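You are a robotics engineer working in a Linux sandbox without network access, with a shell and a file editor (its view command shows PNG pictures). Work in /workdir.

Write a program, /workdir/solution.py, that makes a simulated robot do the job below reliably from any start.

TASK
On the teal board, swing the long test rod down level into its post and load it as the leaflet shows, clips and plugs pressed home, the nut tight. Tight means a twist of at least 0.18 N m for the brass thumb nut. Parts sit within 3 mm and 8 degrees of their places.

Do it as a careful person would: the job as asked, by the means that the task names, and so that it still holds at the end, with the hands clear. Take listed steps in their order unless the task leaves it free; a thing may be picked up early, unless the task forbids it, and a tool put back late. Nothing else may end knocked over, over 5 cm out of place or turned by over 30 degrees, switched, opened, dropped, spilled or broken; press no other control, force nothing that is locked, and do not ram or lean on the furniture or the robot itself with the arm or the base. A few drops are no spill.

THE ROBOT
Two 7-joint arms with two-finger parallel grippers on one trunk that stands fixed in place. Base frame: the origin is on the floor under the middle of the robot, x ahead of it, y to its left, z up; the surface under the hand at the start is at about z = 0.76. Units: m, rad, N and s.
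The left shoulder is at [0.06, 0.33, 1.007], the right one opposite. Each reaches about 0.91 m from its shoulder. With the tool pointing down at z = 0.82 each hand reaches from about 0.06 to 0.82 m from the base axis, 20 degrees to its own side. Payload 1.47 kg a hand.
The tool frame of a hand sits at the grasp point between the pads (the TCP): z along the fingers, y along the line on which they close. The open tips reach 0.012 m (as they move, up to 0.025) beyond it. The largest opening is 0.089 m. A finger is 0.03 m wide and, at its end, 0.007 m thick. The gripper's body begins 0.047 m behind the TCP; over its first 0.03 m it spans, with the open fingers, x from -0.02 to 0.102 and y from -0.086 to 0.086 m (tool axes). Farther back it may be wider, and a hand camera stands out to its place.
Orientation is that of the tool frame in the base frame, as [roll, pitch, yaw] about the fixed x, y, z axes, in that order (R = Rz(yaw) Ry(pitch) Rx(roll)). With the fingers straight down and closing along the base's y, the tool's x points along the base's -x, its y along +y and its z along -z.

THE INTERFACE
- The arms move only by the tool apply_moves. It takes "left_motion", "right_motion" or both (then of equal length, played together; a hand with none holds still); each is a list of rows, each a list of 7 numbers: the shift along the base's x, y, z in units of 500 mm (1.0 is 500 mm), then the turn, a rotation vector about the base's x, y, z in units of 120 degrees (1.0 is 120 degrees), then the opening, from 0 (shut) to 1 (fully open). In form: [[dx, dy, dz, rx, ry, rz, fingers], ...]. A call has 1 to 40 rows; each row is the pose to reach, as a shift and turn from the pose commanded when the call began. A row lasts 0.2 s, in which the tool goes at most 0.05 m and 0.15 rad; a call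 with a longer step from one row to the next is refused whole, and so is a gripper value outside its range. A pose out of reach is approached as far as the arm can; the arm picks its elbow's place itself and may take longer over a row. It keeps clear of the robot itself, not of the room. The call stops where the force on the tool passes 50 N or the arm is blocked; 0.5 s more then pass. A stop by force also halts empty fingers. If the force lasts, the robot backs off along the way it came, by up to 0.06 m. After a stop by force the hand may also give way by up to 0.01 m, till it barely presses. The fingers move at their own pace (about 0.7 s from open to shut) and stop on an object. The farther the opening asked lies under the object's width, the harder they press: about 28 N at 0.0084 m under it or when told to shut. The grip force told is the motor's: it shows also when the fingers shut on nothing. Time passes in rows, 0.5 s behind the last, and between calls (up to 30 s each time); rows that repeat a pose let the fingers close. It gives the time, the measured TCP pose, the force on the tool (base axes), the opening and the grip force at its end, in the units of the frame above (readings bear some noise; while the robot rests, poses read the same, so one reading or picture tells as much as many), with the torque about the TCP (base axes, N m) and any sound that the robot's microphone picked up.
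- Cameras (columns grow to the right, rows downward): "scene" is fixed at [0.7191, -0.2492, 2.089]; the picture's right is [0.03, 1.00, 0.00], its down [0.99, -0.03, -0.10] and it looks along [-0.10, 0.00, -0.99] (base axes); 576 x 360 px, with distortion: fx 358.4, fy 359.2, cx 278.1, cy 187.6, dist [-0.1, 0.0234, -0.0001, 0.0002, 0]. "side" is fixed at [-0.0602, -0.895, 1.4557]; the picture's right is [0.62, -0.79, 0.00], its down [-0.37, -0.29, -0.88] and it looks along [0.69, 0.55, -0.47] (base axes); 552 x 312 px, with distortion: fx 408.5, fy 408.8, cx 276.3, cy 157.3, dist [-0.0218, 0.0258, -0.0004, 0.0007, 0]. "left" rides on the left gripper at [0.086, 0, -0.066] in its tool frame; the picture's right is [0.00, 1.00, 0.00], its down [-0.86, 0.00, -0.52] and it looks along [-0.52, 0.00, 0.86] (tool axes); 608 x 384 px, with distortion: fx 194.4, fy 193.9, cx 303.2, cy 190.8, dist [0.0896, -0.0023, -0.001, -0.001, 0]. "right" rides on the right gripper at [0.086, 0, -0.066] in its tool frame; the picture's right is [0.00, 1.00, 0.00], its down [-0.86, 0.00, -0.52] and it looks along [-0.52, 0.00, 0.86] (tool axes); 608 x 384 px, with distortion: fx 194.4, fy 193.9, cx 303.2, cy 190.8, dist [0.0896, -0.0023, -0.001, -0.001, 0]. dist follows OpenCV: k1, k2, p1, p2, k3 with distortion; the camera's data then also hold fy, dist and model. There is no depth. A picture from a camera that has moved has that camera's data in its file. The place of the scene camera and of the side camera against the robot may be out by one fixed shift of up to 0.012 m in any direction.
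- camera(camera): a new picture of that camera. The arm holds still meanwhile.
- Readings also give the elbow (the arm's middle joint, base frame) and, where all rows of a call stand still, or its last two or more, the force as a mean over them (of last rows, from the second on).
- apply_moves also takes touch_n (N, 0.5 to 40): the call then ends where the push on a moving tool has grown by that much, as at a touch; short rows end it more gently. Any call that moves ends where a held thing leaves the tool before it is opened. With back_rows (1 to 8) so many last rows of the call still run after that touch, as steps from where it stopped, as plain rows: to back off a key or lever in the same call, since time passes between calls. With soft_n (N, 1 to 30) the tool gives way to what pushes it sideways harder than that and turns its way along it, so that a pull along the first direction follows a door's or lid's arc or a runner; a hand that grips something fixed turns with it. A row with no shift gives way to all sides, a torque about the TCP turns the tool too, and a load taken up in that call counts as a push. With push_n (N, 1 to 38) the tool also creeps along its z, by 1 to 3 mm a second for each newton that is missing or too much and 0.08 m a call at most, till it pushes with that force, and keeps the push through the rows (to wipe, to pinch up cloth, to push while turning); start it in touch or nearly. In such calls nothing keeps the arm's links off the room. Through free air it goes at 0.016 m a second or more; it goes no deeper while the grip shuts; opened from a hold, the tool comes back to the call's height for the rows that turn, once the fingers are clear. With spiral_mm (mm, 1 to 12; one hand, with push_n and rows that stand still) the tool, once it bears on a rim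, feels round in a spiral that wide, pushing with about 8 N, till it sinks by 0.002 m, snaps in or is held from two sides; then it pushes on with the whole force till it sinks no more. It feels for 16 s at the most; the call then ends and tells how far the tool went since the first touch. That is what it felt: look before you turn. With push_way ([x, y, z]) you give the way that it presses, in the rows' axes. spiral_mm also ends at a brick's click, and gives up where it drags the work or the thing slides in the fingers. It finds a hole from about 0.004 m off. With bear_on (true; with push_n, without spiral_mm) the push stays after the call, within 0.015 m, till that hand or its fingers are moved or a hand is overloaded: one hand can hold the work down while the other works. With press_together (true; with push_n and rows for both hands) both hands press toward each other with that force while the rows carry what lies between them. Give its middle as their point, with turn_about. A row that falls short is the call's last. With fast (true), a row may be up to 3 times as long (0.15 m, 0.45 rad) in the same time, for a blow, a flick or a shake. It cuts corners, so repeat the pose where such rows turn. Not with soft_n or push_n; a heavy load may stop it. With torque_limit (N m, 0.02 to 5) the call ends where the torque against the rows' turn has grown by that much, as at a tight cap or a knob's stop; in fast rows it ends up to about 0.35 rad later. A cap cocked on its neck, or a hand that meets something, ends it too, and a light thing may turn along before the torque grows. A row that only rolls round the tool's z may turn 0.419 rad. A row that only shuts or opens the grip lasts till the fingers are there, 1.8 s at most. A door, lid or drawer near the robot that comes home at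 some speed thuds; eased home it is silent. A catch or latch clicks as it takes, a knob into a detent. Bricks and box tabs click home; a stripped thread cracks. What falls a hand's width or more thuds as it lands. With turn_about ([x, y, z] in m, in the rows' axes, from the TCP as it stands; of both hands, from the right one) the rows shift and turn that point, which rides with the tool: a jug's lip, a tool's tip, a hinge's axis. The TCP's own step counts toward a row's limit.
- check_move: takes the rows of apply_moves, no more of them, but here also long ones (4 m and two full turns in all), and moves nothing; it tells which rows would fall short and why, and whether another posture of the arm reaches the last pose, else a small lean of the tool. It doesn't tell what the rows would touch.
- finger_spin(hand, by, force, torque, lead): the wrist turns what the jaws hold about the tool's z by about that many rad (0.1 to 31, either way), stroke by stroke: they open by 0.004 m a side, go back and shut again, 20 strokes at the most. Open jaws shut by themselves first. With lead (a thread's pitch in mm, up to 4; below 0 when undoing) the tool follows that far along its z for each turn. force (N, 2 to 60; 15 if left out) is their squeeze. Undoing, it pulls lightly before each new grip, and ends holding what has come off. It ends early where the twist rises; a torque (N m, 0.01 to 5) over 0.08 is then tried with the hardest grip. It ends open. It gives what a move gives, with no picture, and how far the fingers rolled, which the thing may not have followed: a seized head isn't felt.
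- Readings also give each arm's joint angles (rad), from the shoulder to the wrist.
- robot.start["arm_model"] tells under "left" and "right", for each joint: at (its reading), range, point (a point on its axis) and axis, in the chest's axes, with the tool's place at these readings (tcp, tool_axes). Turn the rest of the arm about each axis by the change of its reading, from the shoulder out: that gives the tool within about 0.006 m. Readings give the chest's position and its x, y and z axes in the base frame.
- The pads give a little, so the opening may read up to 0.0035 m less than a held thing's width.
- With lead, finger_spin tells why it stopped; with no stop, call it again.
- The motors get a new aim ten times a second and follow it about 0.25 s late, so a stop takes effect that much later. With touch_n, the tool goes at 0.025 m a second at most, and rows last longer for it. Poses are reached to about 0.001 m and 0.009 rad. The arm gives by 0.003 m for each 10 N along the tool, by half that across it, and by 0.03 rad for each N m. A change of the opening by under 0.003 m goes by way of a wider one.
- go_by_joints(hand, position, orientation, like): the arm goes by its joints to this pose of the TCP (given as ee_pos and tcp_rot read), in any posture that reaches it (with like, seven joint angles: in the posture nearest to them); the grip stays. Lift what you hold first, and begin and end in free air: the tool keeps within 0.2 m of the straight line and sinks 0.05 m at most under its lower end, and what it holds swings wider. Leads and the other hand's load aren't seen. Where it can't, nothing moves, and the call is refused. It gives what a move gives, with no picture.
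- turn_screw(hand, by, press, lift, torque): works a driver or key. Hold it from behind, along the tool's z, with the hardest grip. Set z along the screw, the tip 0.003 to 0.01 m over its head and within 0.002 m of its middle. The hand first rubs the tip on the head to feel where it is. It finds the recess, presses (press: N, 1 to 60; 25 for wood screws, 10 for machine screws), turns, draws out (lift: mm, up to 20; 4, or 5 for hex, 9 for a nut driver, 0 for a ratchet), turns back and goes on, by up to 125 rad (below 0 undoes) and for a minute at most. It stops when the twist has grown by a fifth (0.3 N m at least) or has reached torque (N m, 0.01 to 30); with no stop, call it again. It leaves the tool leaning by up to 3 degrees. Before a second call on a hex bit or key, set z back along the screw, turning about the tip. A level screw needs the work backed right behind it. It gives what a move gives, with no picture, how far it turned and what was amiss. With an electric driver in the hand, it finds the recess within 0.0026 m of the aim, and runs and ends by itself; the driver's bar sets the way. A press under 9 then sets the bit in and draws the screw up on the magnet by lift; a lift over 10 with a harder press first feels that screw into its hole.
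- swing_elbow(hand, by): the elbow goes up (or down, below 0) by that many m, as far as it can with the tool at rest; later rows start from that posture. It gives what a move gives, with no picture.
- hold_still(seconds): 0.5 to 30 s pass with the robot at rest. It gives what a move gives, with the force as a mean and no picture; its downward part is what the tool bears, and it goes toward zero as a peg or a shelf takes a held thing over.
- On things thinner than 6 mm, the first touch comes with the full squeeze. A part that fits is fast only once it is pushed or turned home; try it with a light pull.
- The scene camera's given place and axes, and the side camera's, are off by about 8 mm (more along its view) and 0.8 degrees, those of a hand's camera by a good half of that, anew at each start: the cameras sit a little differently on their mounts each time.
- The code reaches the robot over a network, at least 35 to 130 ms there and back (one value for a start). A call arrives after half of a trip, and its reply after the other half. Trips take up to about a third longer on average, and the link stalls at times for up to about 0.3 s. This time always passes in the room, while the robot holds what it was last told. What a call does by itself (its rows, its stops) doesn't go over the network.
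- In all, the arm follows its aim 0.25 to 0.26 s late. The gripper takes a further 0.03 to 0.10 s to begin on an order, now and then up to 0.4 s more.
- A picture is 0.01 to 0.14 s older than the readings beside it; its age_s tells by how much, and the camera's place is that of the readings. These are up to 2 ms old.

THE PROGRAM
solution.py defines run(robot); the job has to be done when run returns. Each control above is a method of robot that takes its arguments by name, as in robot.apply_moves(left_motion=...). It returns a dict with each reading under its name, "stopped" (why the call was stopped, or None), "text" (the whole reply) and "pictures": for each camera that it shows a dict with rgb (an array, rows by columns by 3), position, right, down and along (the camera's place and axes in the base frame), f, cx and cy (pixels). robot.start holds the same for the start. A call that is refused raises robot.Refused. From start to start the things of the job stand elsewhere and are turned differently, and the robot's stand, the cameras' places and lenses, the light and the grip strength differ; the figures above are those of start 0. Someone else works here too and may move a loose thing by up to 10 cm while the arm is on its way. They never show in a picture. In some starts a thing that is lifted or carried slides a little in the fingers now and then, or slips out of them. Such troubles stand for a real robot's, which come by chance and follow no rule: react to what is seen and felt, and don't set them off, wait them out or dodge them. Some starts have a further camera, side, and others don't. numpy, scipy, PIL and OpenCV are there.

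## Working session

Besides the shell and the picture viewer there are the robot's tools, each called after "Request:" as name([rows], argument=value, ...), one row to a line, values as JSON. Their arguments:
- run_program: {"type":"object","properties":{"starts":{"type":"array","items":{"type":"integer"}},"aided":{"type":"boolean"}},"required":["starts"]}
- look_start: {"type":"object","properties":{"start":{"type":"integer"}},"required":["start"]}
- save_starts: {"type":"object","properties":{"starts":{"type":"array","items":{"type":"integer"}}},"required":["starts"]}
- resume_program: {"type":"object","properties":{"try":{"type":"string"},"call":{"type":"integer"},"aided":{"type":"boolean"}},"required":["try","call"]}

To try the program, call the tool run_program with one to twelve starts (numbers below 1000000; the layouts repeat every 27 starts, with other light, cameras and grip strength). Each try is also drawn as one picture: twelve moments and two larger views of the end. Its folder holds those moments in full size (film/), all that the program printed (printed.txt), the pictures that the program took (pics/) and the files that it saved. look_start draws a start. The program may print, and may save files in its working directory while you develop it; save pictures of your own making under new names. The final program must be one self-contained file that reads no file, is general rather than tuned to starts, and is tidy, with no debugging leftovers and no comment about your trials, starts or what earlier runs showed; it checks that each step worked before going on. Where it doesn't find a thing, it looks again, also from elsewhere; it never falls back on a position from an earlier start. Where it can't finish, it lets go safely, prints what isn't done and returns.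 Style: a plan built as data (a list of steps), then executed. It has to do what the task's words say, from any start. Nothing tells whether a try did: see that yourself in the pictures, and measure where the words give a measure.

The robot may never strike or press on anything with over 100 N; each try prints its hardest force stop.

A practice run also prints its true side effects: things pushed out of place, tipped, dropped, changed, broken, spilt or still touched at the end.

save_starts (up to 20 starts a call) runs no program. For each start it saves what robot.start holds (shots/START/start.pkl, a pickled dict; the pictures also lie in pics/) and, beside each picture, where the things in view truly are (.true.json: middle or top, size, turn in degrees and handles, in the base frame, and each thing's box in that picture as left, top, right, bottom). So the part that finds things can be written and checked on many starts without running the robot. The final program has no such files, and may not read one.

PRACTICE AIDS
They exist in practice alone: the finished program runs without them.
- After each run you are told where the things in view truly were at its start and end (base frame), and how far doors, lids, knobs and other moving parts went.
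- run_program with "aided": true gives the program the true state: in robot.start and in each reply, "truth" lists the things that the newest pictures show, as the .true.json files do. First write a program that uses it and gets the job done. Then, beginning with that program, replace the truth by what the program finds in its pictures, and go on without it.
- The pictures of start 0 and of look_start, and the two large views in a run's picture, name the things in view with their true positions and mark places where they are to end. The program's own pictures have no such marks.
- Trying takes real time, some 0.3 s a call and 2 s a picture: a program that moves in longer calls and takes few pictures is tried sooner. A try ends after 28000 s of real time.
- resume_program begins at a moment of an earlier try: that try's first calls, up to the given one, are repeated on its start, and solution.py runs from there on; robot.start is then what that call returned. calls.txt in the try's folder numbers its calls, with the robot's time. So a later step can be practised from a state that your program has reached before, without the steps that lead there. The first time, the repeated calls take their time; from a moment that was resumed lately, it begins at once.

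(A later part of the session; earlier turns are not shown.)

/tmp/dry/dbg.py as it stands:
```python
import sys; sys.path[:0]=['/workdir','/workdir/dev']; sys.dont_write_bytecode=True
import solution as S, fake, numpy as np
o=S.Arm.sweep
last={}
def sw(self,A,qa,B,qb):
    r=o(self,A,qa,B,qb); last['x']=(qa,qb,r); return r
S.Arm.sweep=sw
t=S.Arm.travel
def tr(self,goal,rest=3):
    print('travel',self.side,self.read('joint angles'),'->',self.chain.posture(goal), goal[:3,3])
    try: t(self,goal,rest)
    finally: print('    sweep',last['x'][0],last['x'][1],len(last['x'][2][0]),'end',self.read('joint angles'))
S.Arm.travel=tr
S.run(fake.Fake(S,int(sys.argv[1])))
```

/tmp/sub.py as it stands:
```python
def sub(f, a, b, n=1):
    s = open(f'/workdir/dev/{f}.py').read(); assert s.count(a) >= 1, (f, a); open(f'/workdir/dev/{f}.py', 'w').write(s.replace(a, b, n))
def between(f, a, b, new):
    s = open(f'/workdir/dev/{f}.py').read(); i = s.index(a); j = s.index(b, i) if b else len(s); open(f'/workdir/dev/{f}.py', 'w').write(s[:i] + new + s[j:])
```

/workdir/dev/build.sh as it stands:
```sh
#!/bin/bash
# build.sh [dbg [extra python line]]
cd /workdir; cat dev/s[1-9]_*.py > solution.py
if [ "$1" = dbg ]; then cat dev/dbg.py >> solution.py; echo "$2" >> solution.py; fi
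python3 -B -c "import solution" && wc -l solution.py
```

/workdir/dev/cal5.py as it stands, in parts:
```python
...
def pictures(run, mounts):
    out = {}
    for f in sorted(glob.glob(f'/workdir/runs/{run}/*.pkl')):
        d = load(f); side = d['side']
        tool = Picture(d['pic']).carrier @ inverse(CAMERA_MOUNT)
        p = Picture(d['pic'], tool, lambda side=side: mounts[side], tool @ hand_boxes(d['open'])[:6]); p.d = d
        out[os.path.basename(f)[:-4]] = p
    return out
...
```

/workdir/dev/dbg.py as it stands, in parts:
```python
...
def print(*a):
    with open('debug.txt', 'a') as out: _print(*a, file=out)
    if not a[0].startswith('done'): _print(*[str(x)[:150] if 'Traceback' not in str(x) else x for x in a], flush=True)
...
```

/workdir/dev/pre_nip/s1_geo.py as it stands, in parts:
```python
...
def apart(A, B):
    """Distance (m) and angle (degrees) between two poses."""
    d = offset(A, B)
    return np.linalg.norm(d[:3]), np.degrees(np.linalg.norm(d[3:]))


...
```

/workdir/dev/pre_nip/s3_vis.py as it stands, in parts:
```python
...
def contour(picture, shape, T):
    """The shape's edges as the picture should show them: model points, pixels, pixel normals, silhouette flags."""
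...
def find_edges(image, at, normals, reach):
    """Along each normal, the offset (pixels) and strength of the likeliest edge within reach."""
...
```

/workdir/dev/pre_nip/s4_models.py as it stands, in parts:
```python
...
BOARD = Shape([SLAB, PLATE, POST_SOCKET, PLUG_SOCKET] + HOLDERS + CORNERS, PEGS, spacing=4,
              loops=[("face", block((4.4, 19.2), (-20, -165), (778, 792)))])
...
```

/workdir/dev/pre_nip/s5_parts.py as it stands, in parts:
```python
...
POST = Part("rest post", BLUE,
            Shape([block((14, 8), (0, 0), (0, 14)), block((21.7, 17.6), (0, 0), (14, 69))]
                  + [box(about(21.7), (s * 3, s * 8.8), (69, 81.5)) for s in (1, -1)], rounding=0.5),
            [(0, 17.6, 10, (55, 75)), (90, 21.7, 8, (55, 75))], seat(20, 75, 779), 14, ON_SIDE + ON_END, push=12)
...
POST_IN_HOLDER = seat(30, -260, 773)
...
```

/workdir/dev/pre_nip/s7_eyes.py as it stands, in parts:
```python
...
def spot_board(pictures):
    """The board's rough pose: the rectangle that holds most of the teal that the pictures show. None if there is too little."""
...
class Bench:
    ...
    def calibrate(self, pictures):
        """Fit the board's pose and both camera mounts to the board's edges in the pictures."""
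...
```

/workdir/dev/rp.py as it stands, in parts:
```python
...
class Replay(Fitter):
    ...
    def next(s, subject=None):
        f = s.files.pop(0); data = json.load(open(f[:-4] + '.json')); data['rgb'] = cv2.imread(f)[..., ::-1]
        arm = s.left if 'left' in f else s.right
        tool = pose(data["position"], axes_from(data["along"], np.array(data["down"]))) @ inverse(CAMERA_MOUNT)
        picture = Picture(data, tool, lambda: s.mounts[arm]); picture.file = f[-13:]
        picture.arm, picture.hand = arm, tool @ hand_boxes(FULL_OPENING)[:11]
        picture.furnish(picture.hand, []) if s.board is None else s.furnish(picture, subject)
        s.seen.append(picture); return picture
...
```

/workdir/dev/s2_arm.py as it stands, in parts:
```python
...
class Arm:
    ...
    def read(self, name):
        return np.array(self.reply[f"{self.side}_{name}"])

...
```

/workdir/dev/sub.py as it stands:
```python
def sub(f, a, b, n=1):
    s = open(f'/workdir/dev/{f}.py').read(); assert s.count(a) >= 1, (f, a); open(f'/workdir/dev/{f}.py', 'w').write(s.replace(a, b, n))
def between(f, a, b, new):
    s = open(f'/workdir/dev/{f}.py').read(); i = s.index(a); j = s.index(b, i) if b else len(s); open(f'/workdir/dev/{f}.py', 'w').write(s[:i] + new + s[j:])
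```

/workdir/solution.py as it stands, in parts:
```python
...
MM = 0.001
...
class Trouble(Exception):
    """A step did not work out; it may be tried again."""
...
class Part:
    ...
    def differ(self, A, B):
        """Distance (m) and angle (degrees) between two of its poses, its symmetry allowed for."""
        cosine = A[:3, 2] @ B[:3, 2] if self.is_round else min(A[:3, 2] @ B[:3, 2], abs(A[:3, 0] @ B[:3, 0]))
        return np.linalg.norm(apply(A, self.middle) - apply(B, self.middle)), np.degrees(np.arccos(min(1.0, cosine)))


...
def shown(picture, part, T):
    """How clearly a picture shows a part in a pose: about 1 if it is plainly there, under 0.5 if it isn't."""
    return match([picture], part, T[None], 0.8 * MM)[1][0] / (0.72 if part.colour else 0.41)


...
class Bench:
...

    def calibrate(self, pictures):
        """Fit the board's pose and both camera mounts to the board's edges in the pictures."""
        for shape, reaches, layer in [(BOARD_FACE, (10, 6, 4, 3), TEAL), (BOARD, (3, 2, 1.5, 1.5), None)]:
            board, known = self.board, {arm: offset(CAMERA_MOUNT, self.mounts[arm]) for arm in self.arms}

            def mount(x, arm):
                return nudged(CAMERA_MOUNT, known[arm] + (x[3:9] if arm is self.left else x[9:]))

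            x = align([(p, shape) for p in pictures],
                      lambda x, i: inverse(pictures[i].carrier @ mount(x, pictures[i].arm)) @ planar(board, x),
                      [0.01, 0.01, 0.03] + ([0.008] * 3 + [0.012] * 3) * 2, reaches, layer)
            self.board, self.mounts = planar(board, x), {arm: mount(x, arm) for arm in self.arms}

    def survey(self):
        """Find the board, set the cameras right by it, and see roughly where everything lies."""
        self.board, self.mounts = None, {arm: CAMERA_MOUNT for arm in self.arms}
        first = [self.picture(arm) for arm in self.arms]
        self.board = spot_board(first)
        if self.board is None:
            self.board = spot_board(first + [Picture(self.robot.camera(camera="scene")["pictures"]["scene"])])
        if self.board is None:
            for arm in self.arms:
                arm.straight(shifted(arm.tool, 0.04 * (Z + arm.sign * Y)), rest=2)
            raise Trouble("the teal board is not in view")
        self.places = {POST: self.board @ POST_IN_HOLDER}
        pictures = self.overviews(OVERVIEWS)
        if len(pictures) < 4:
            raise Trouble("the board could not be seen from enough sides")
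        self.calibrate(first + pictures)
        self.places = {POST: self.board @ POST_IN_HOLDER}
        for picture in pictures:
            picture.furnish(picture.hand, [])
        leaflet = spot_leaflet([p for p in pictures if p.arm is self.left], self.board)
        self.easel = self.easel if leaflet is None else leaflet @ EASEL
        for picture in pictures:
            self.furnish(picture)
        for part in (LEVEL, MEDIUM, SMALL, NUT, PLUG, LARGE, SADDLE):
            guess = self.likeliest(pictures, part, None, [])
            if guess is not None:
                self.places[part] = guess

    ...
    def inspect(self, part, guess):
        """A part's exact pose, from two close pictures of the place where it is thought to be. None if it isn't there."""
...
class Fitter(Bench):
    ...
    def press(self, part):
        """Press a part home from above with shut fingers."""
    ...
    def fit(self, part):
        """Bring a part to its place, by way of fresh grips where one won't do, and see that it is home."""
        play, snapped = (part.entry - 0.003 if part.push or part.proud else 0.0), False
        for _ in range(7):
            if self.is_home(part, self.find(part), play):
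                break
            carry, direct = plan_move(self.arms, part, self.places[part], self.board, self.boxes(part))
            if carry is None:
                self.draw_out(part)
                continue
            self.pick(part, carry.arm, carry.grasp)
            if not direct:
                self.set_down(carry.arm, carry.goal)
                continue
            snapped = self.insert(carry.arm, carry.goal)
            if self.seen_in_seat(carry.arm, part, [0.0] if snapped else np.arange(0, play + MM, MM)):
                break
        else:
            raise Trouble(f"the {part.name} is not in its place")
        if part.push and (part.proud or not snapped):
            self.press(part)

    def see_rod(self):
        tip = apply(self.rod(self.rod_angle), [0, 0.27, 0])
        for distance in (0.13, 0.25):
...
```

View /tmp/m3.png

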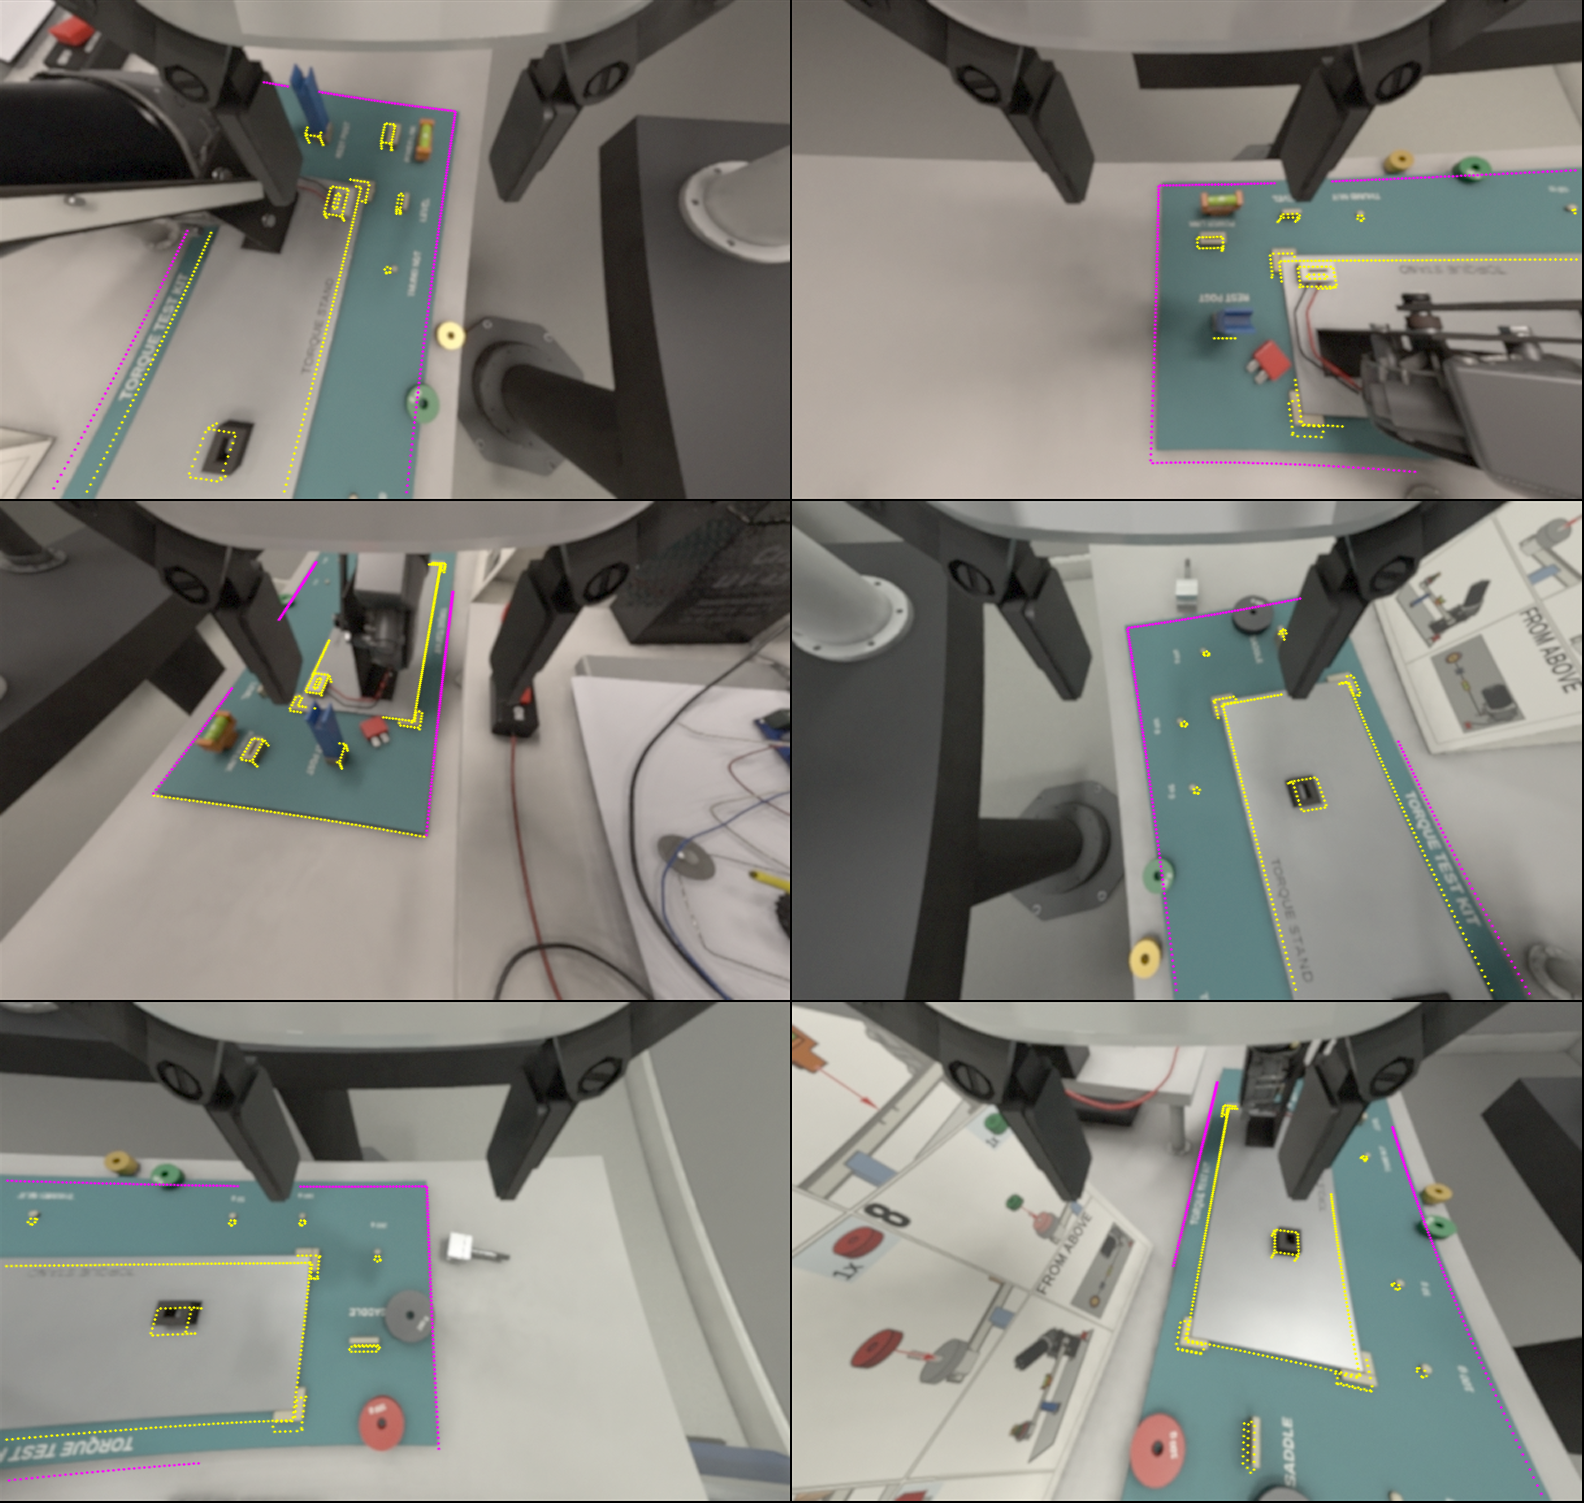

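```bash
cd /workdir; tail -22 dev/dbg.py; dev/build.sh dbg "PLAN = PLAN[:3] + PLAN[-1:]; TRIES = 2"; cat > dev/rp4.py <<'E'
exec(open('/workdir/dev/rp.py').read())
def agreement(f, ps):
    out = []
    for arm in f.arms:
        hits = []
        for p in ps:
            if p.arm is arm:
                _, at, normals, _ = contour(p, BOARD, f.board)
                if len(at):
                    miss, strength = find_edges(p.tones, at, normals, 4)
                    hits += list(np.abs(miss[strength > 4]) < 1)
        out.append(np.mean(hits))
    return np.array(out)
for run in sys.argv[1:]:
    n = int(run.split('start')[1]); f = Replay(run, n % 27)
    first = [f.next(), f.next()]; f.board = spot_board(first)
    if f.board is None: print(run, 'no spot'); continue
    f.places = {POST: f.board @ POST_IN_HOLDER}
    ps = first + [f.next() for _ in range(6)]; s = ''
    for k in range(3):
        f.calibrate(ps); s += f' | {(f.board[:2, 3] * 1000 - [545, 20] + 25) % 50 - 25} {agreement(f, ps)}'
        if k == 0: m0 = dict(f.mounts)
    print(n, s, ['%.1f' % (apart(m0[a], f.mounts[a])[0] * 1000) for a in f.arms], flush=True)
E
(python3 dev/rp4.py $(ls runs | grep -E '^(040|031)_start' | sort -r) > /tmp/o4 2>&1 &) ; sleep 1
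```

```text
        r = spin(**k); _S['calls'] += 1
        _say('spin', (np.array(r[k['hand'] + '_ee_pos']) - f.board[:3, 3]) * 1000, ' / '.join(l for l in r['text'].splitlines() if not l.startswith(('left_', 'right_', 'time', 'chest', 'left joints', 'right joints')))[:260]); return r
    robot.finger_spin = finger_spin
    swing = robot.swing_elbow
    def swing_elbow(**k):
        a = getattr(f, k['hand']); q, T, el = a.read('joint angles'), a.tool, a.read('elbow'); r = swing(**k); _S['calls'] += 1
        _say('swing', k['hand'], 'by %.0f got %.0f' % (k['by'] * 1000, 1000 * (r[k['hand'] + '_elbow'][2] - el[2])), q, np.array(r[k['hand'] + '_joint angles']), 'moved %.1f' % (1000 * np.linalg.norm(r[k['hand'] + '_ee_pos'] - T[:3, 3])), 'dt %.1f' % (r['time'] - a.reply['time']), bool(a.hold), r['stopped'], r['text'].splitlines()[0][:90]); return r
    robot.swing_elbow = swing_elbow
    if RESUME:
        e = pickle.load(open(RESUME['log'], 'rb'))[RESUME['picture'] - 1]; by = {p.name: p for p in PARTS}
        f.board, f.easel, f.rod_angle, f.places = e['board'], e['easel'], e['rod'], {by[n]: T for n, T in e['places'].items()}
        for a in f.arms:
            f.mounts[a], a.order = e['mounts'][a.side], e['order'][a.side]; h = e['hold'][a.side]; a.hold = h and Hold(by[h[0]], *h[1:])
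        _S['calls'] = e['calls']
Bench.__init__ = _new_init
RESUME = None
_run = run
def run(robot):
    if RESUME: PLAN[:] = [PLAN[i] for i in RESUME['steps']] if 'steps' in RESUME else PLAN[RESUME['step']:RESUME.get('until')]
    try: _run(robot)
    except Exception: print(traceback.format_exc())
    finally: pickle.dump(_S['log'], open('log.pk', 'wb'))
2253 solution.py
```

Request:
run_program(starts=[257])

```text
start 257: the program ran to its end; ended at 284 s after 107 calls; force stops 0; side effects: none; picture: runs/041_start257/film.png
truly, at the start (base frame, m): large test weight middle [0.521, 0.314, 0.778], turned -48.0 degrees; medium test weight middle [0.421, 0.307, 0.777], turned -25.0 degrees; small test weight middle [0.411, 0.122, 0.777], turned -131.0 degrees; forked rest post middle [0.575, -0.24, 0.814], turned -90.0 degrees; weight saddle middle [0.674, 0.327, 0.807], turned -95.0 degrees; brass thumb nut middle [0.394, -0.288, 0.773], turned 90.0 degrees; clip-on bubble level middle [0.42, 0.058, 0.786], turned 36.0 degrees; power link plug middle [0.512, -0.313, 0.778], turned 32.0 degrees; long test rod middle [0.565, -0.03, 0.977], turned to 54.8 degrees (shut 0.0, open 55.0); torque stand middle [0.58, 0.02, 0.882], turned -90.0 degrees; torque test leaflet middle [0.822, 0.329, 0.893], turned -87.0 degrees
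truly, at the end (base frame, m): large test weight middle [0.521, 0.314, 0.778], turned -49.0 degrees; medium test weight middle [0.421, 0.307, 0.777], turned -25.0 degrees; small test weight middle [0.411, 0.122, 0.777], turned -132.0 degrees; forked rest post middle [0.565, 0.095, 0.82], turned -90.0 degrees; weight saddle middle [0.674, 0.327, 0.807], turned -95.0 degrees; brass thumb nut middle [0.394, -0.288, 0.773], turned 90.0 degrees; clip-on bubble level middle [0.42, 0.058, 0.786], turned 36.0 degrees; power link plug middle [0.512, -0.313, 0.778], turned 32.0 degrees
truly, parts that move: long test rod turns from 0 (shut) to 55 (open) degrees: 54.8 at the start, -0.1 to 54.8 on the way, -0.1 at the end; red motor switch turns from -12 (shut) to 12 (open) degrees: 12 at the start, 12 to 12 on the way, 12 at the end; yellow pointer turns from 0 (shut) to 140 (open) degrees: 97 at the start, 97 to 97 on the way, 97 at the end
```

```bash
cd /workdir; cat /tmp/o4; cut -c1-330 runs/041*/debug.txt
```

```text
381  | [-0.09  0.33] [0.86 0.88] | [-0.09  0.32] [0.86 0.88] | [-0.09  0.32] [0.86 0.88] ['0.0', '0.1']
261  | [0.21 0.51] [0.85 0.86] | [0.21 0.5 ] [0.85 0.85] | [0.21 0.5 ] [0.85 0.85] ['0.0', '0.1']
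260  | [4.31 0.83] [0.47 0.58] | [0.57 0.98] [0.82 0.79] | [0.57 0.96] [0.82 0.79] ['4.2', '6.9']
259  | [-0.95 -0.46] [0.88 0.85] | [-0.95 -0.48] [0.88 0.85] | [-0.95 -0.47] [0.88 0.85] ['0.0', '0.0']
258  | [-0.36  0.14] [0.88 0.86] | [-0.36  0.17] [0.88 0.86] | [-0.36  0.17] [0.88 0.86] ['0.0', '0.1']
257  | [-1.26 -0.36] [0.73 0.8 ] | [-1.51 -0.28] [0.87 0.82] | [-1.51 -0.28] [0.87 0.82] ['5.4', '0.9']
256  | [ 0.12 -0.06] [0.86 0.84] | [ 0.12 -0.05] [0.86 0.84] | [ 0.12 -0.05] [0.86 0.84] ['0.0', '0.0']
255  | [0.55 0.19] [0.84 0.85] | [0.55 0.19] [0.84 0.85] | [0.55 0.2 ] [0.84 0.85] ['0.0', '0.0']
254  | [0.21 0.39] [0.87 0.81] | [0.2  0.39] [0.88 0.81] | [0.2  0.39] [0.88 0.81] ['0.0', '0.0']
253  | [-0.57 -0.25] [0.83 0.86] | [-0.58 -0.25] [0.82 0.86] | [-0.58 -0.25] [0.83 0.86] ['0.0', '0.0']
252  | [-0.47 -0.91] [0.84 0.84] | [-0.48 -0.89] [0.84 0.84] | [-0.49 -0.9 ] [0.84 0.84] ['0.0', '0.1']
251  | [ 0.07 -0.72] [0.83 0.83] | [ 0.07 -0.72] [0.83 0.83] | [ 0.07 -0.71] [0.83 0.83] ['0.0', '0.0']
250  | [-0.56 -0.71] [0.87 0.86] | [-0.54 -0.69] [0.87 0.86] | [-0.54 -0.69] [0.87 0.86] ['0.3', '0.1']
249  | [-0.49 -0.97] [0.85 0.87] | [-0.51 -0.99] [0.85 0.87] | [-0.51 -0.99] [0.85 0.87] ['0.2', '0.0']
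248  | [-0.29 -0.62] [0.88 0.86] | [-0.31 -0.64] [0.88 0.86] | [-0.32 -0.64] [0.88 0.86] ['0.2', '0.1']
247  | [-0.16  0.08] [0.85 0.88] | [-0.26  0.05] [0.79 0.88] | [-0.11 -0.11] [0.85 0.88] ['0.7', '0.4']
246  | [ 0.05 -0.71] [0.89 0.89] | [ 0.05 -0.72] [0.89 0.88] | [ 0.05 -0.72] [0.89 0.88] ['0.1', '0.0']
245  | [-0.52 -0.26] [0.85 0.89] | [-0.59 -0.19] [0.9  0.89] | [-0.59 -0.19] [0.9  0.88] ['1.3', '0.2']
244  | [-0.96  0.66] [0.86 0.82] | [-0.96  0.67] [0.86 0.83] | [-0.96  0.67] [0.86 0.83] ['0.0', '0.0']
243  | [-0.86  0.35] [0.84 0.82] | [-0.87  0.33] [0.84 0.83] | [-0.87  0.33] [0.84 0.82] ['0.1', '0.1']
  [10 #5 p2] swing left by 35 got 33 [ 0.15 -1.04 -0.43  2.45 -0.37  1.68 -1.69] [-0.41 -0.91 -0.13  2.47 -0.1   1.58 -2.06] moved 1.0 dt 1.3 False None time: 10.9
  [30 #14 p5] swing right by 31 got 28 [ 0.1  -1.02 -0.41  2.46 -0.35  1.66 -1.73] [-0.4  -0.91 -0.14  2.47 -0.11  1.58 -2.06] moved 1.0 dt 1.3 False None time: 31.1
done: find the board and the parts
  [92 #26 p10] inspect rest post [  30. -260.  814.] tilt 0 -> [  30. -260.  813.] tilt 0 0.70,0.86 
  [92 #26 p10] plan  left 2.2 [90.  22.5  0.  10. ] direct
  [106 #29 p10] swing right by 17 got 10 [-0.07 -0.97 -0.32  2.46 -0.26  1.62 -1.84] [-0.32 -0.92 -0.17  2.47 -0.14  1.59 -2.  ] moved 1.2 dt 1.1 False None time: 106.6
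  [116 #32 p11] confirm 0.46
  [123 #36 p12] confirm 0.60
  [125 #37 p12] approached w22.1 [0.1 0.1 0.2]
  [127 #39 p13] hold moved 1.5 0.48 w22.1 
  [127 #39 p13] route 49 rows, risk max 0.26
  [153 #51 p14] hold moved 5.1 0.55 w22.1 
  [159 #56 p15] hold moved 0.0 0.55 w22.1 
  [167 #61 p15] left {'touch_n': 3} F [-0.9  0.  -0.7] w22.1 seat+[-0.44 -0.02  5.23] a0.2 | heard: snap / stopped in row 5 (left hand): the force on the tool changed by as much as was asked; the commanded pose now lies on the row's line, as far along as the tool got
  [169 #62 p15] left {'push_n': 12} F [-6.   3.8 11. ] w22.1 seat+[-0.34 -0.15  5.14] a0.3 | 
  [173 #65 p16] seen in seat False seat+[-0.34 -0.15  5.14] a0.3 0.36 
  [186 #71 p18] inspect rest post seat+[-0.34 -0.15  5.14] a0.3 -> False 0.24,0.84 
  [215 #82 p22] inspect rest post seat+[ 0.23 -3.42 -0.98] a2.0 -> seat+[ 0.43 -1.18  5.45] a2.8 0.86,0.61 
  [215 #82 p22] home? rest post True seat+[ 0.43 -1.18  5.45] a2.8 0.61
done: press the rest post into its socket
  [225 #84 p23] rod 55.300000000000054 1.31
  [252 #97 p23] approached w4.9 [2.3 0.8 0.9]
  [260 #99 p23] right {'touch_n': 8} F [1.9 0.7 0.5] w4.9 [ 20.49 105.83 877.9 ] | stopped in row 10 (right hand): the force on the tool changed by as much as was asked; the commanded pose now lies on the row's line, as far along as the tool got
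  [262 #100 p23] right {'push_n': 10} F [-3.2 -3.4 10.8] w4.9 [ 20.39 105.83 877.7 ] | 
  [273 #105 p24] rod 1.7763568394002505e-15 0.86
done: swing the rod down into the post
  [283 #107 p24] swing right by 25 got 17 [ 0.06 -1.   -0.38  2.46 -0.33  1.65 -1.75] [-0.32 -0.92 -0.18  2.47 -0.15  1.58 -2.  ] moved 0.2 dt 1.1 False None time: 284.2
done: take the hands clear
```

```bash
cd /workdir; python3 - <<'E'
exec(open('/workdir/dev/sub.py').read())
sub('s7_eyes','''    def calibrate(self, pictures):
        """Fit the board's pose and both camera mounts to the board's edges in the pictures."""
''','''    def adjust(self, pictures):
        """Fit the board's pose and both camera mounts to the board's edges in the pictures."""
''')
sub('s7_eyes','''    def survey(self):
''','''    def calibrate(self, pictures):
        """Adjust till nothing moves any more, and make sure that the board's edges then lie where each camera shows them."""
        for _ in range(6):
            before = [self.board, *self.mounts.values()]
            self.adjust(pictures)
            if max(apart(A, B)[0] for A, B in zip(before, [self.board, *self.mounts.values()])) < 0.5 * MM:
                break
        for arm in self.arms:
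            edges = [find_edges(p.tones, *contour(p, BOARD, self.board)[1:3], 4)
                     for p in pictures if p.arm is arm and len(contour(p, BOARD, self.board)[1])]
            hits = [abs(miss) < 1 for misses, strengths in edges for miss in misses[strengths > 4]]
            if sum(hits) <= 0.6 * len(hits):
                raise Trouble(f"the {arm.side} camera does not show the board where it should")

    def survey(self):
''')
sub('s9_work','''        if part.push and (part.proud or not snapped):
            self.press(part)
''','''        if part.push and (part.proud or not snapped):
            self.press(part)
        if part.push:
            self.places[part] = self.board @ part.seat
''')
E
grep -n "places\[\(SADDLE\|POST\|LEVEL\|PLUG\)\]" dev/s[1-9]_*.py; awk 'length>128' dev/s[1-9]_*.py; dev/build.sh; cp solution.py dev/sol_042.py
cat > dev/rp5.py <<'E'
exec(open('/workdir/dev/rp.py').read())
for run in sys.argv[1:]:
    n = int(run.split('start')[1]); f = Replay(run, n % 27); f.survey()
    r = f.inspect(POST, f.places[POST]); print(n, f.board[:2, 3] * 1000, r is not None and (POST.differ(r, f.board @ POST_IN_HOLDER), [shown(p, POST, r) for p in f.seen[-2:]]))
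E
(python3 dev/rp5.py 040_start260 > /tmp/o1 2>&1 & python3 dev/rp5.py 040_start257 > /tmp/o2 2>&1; wait); cat /tmp/o1 /tmp/o2
```

```text
2178 solution.py
260 [545.57 -79.04] ((np.float64(0.0013076097481561698), np.float64(1.1111046818134995)), [np.float64(0.7436761513444181), np.float64(0.9439824233214742)])
257 [543.49  19.72] ((np.float64(0.001447461084093785), np.float64(2.818331818380636)), [np.float64(0.6981796764624427), np.float64(0.9202847538318297)])
```

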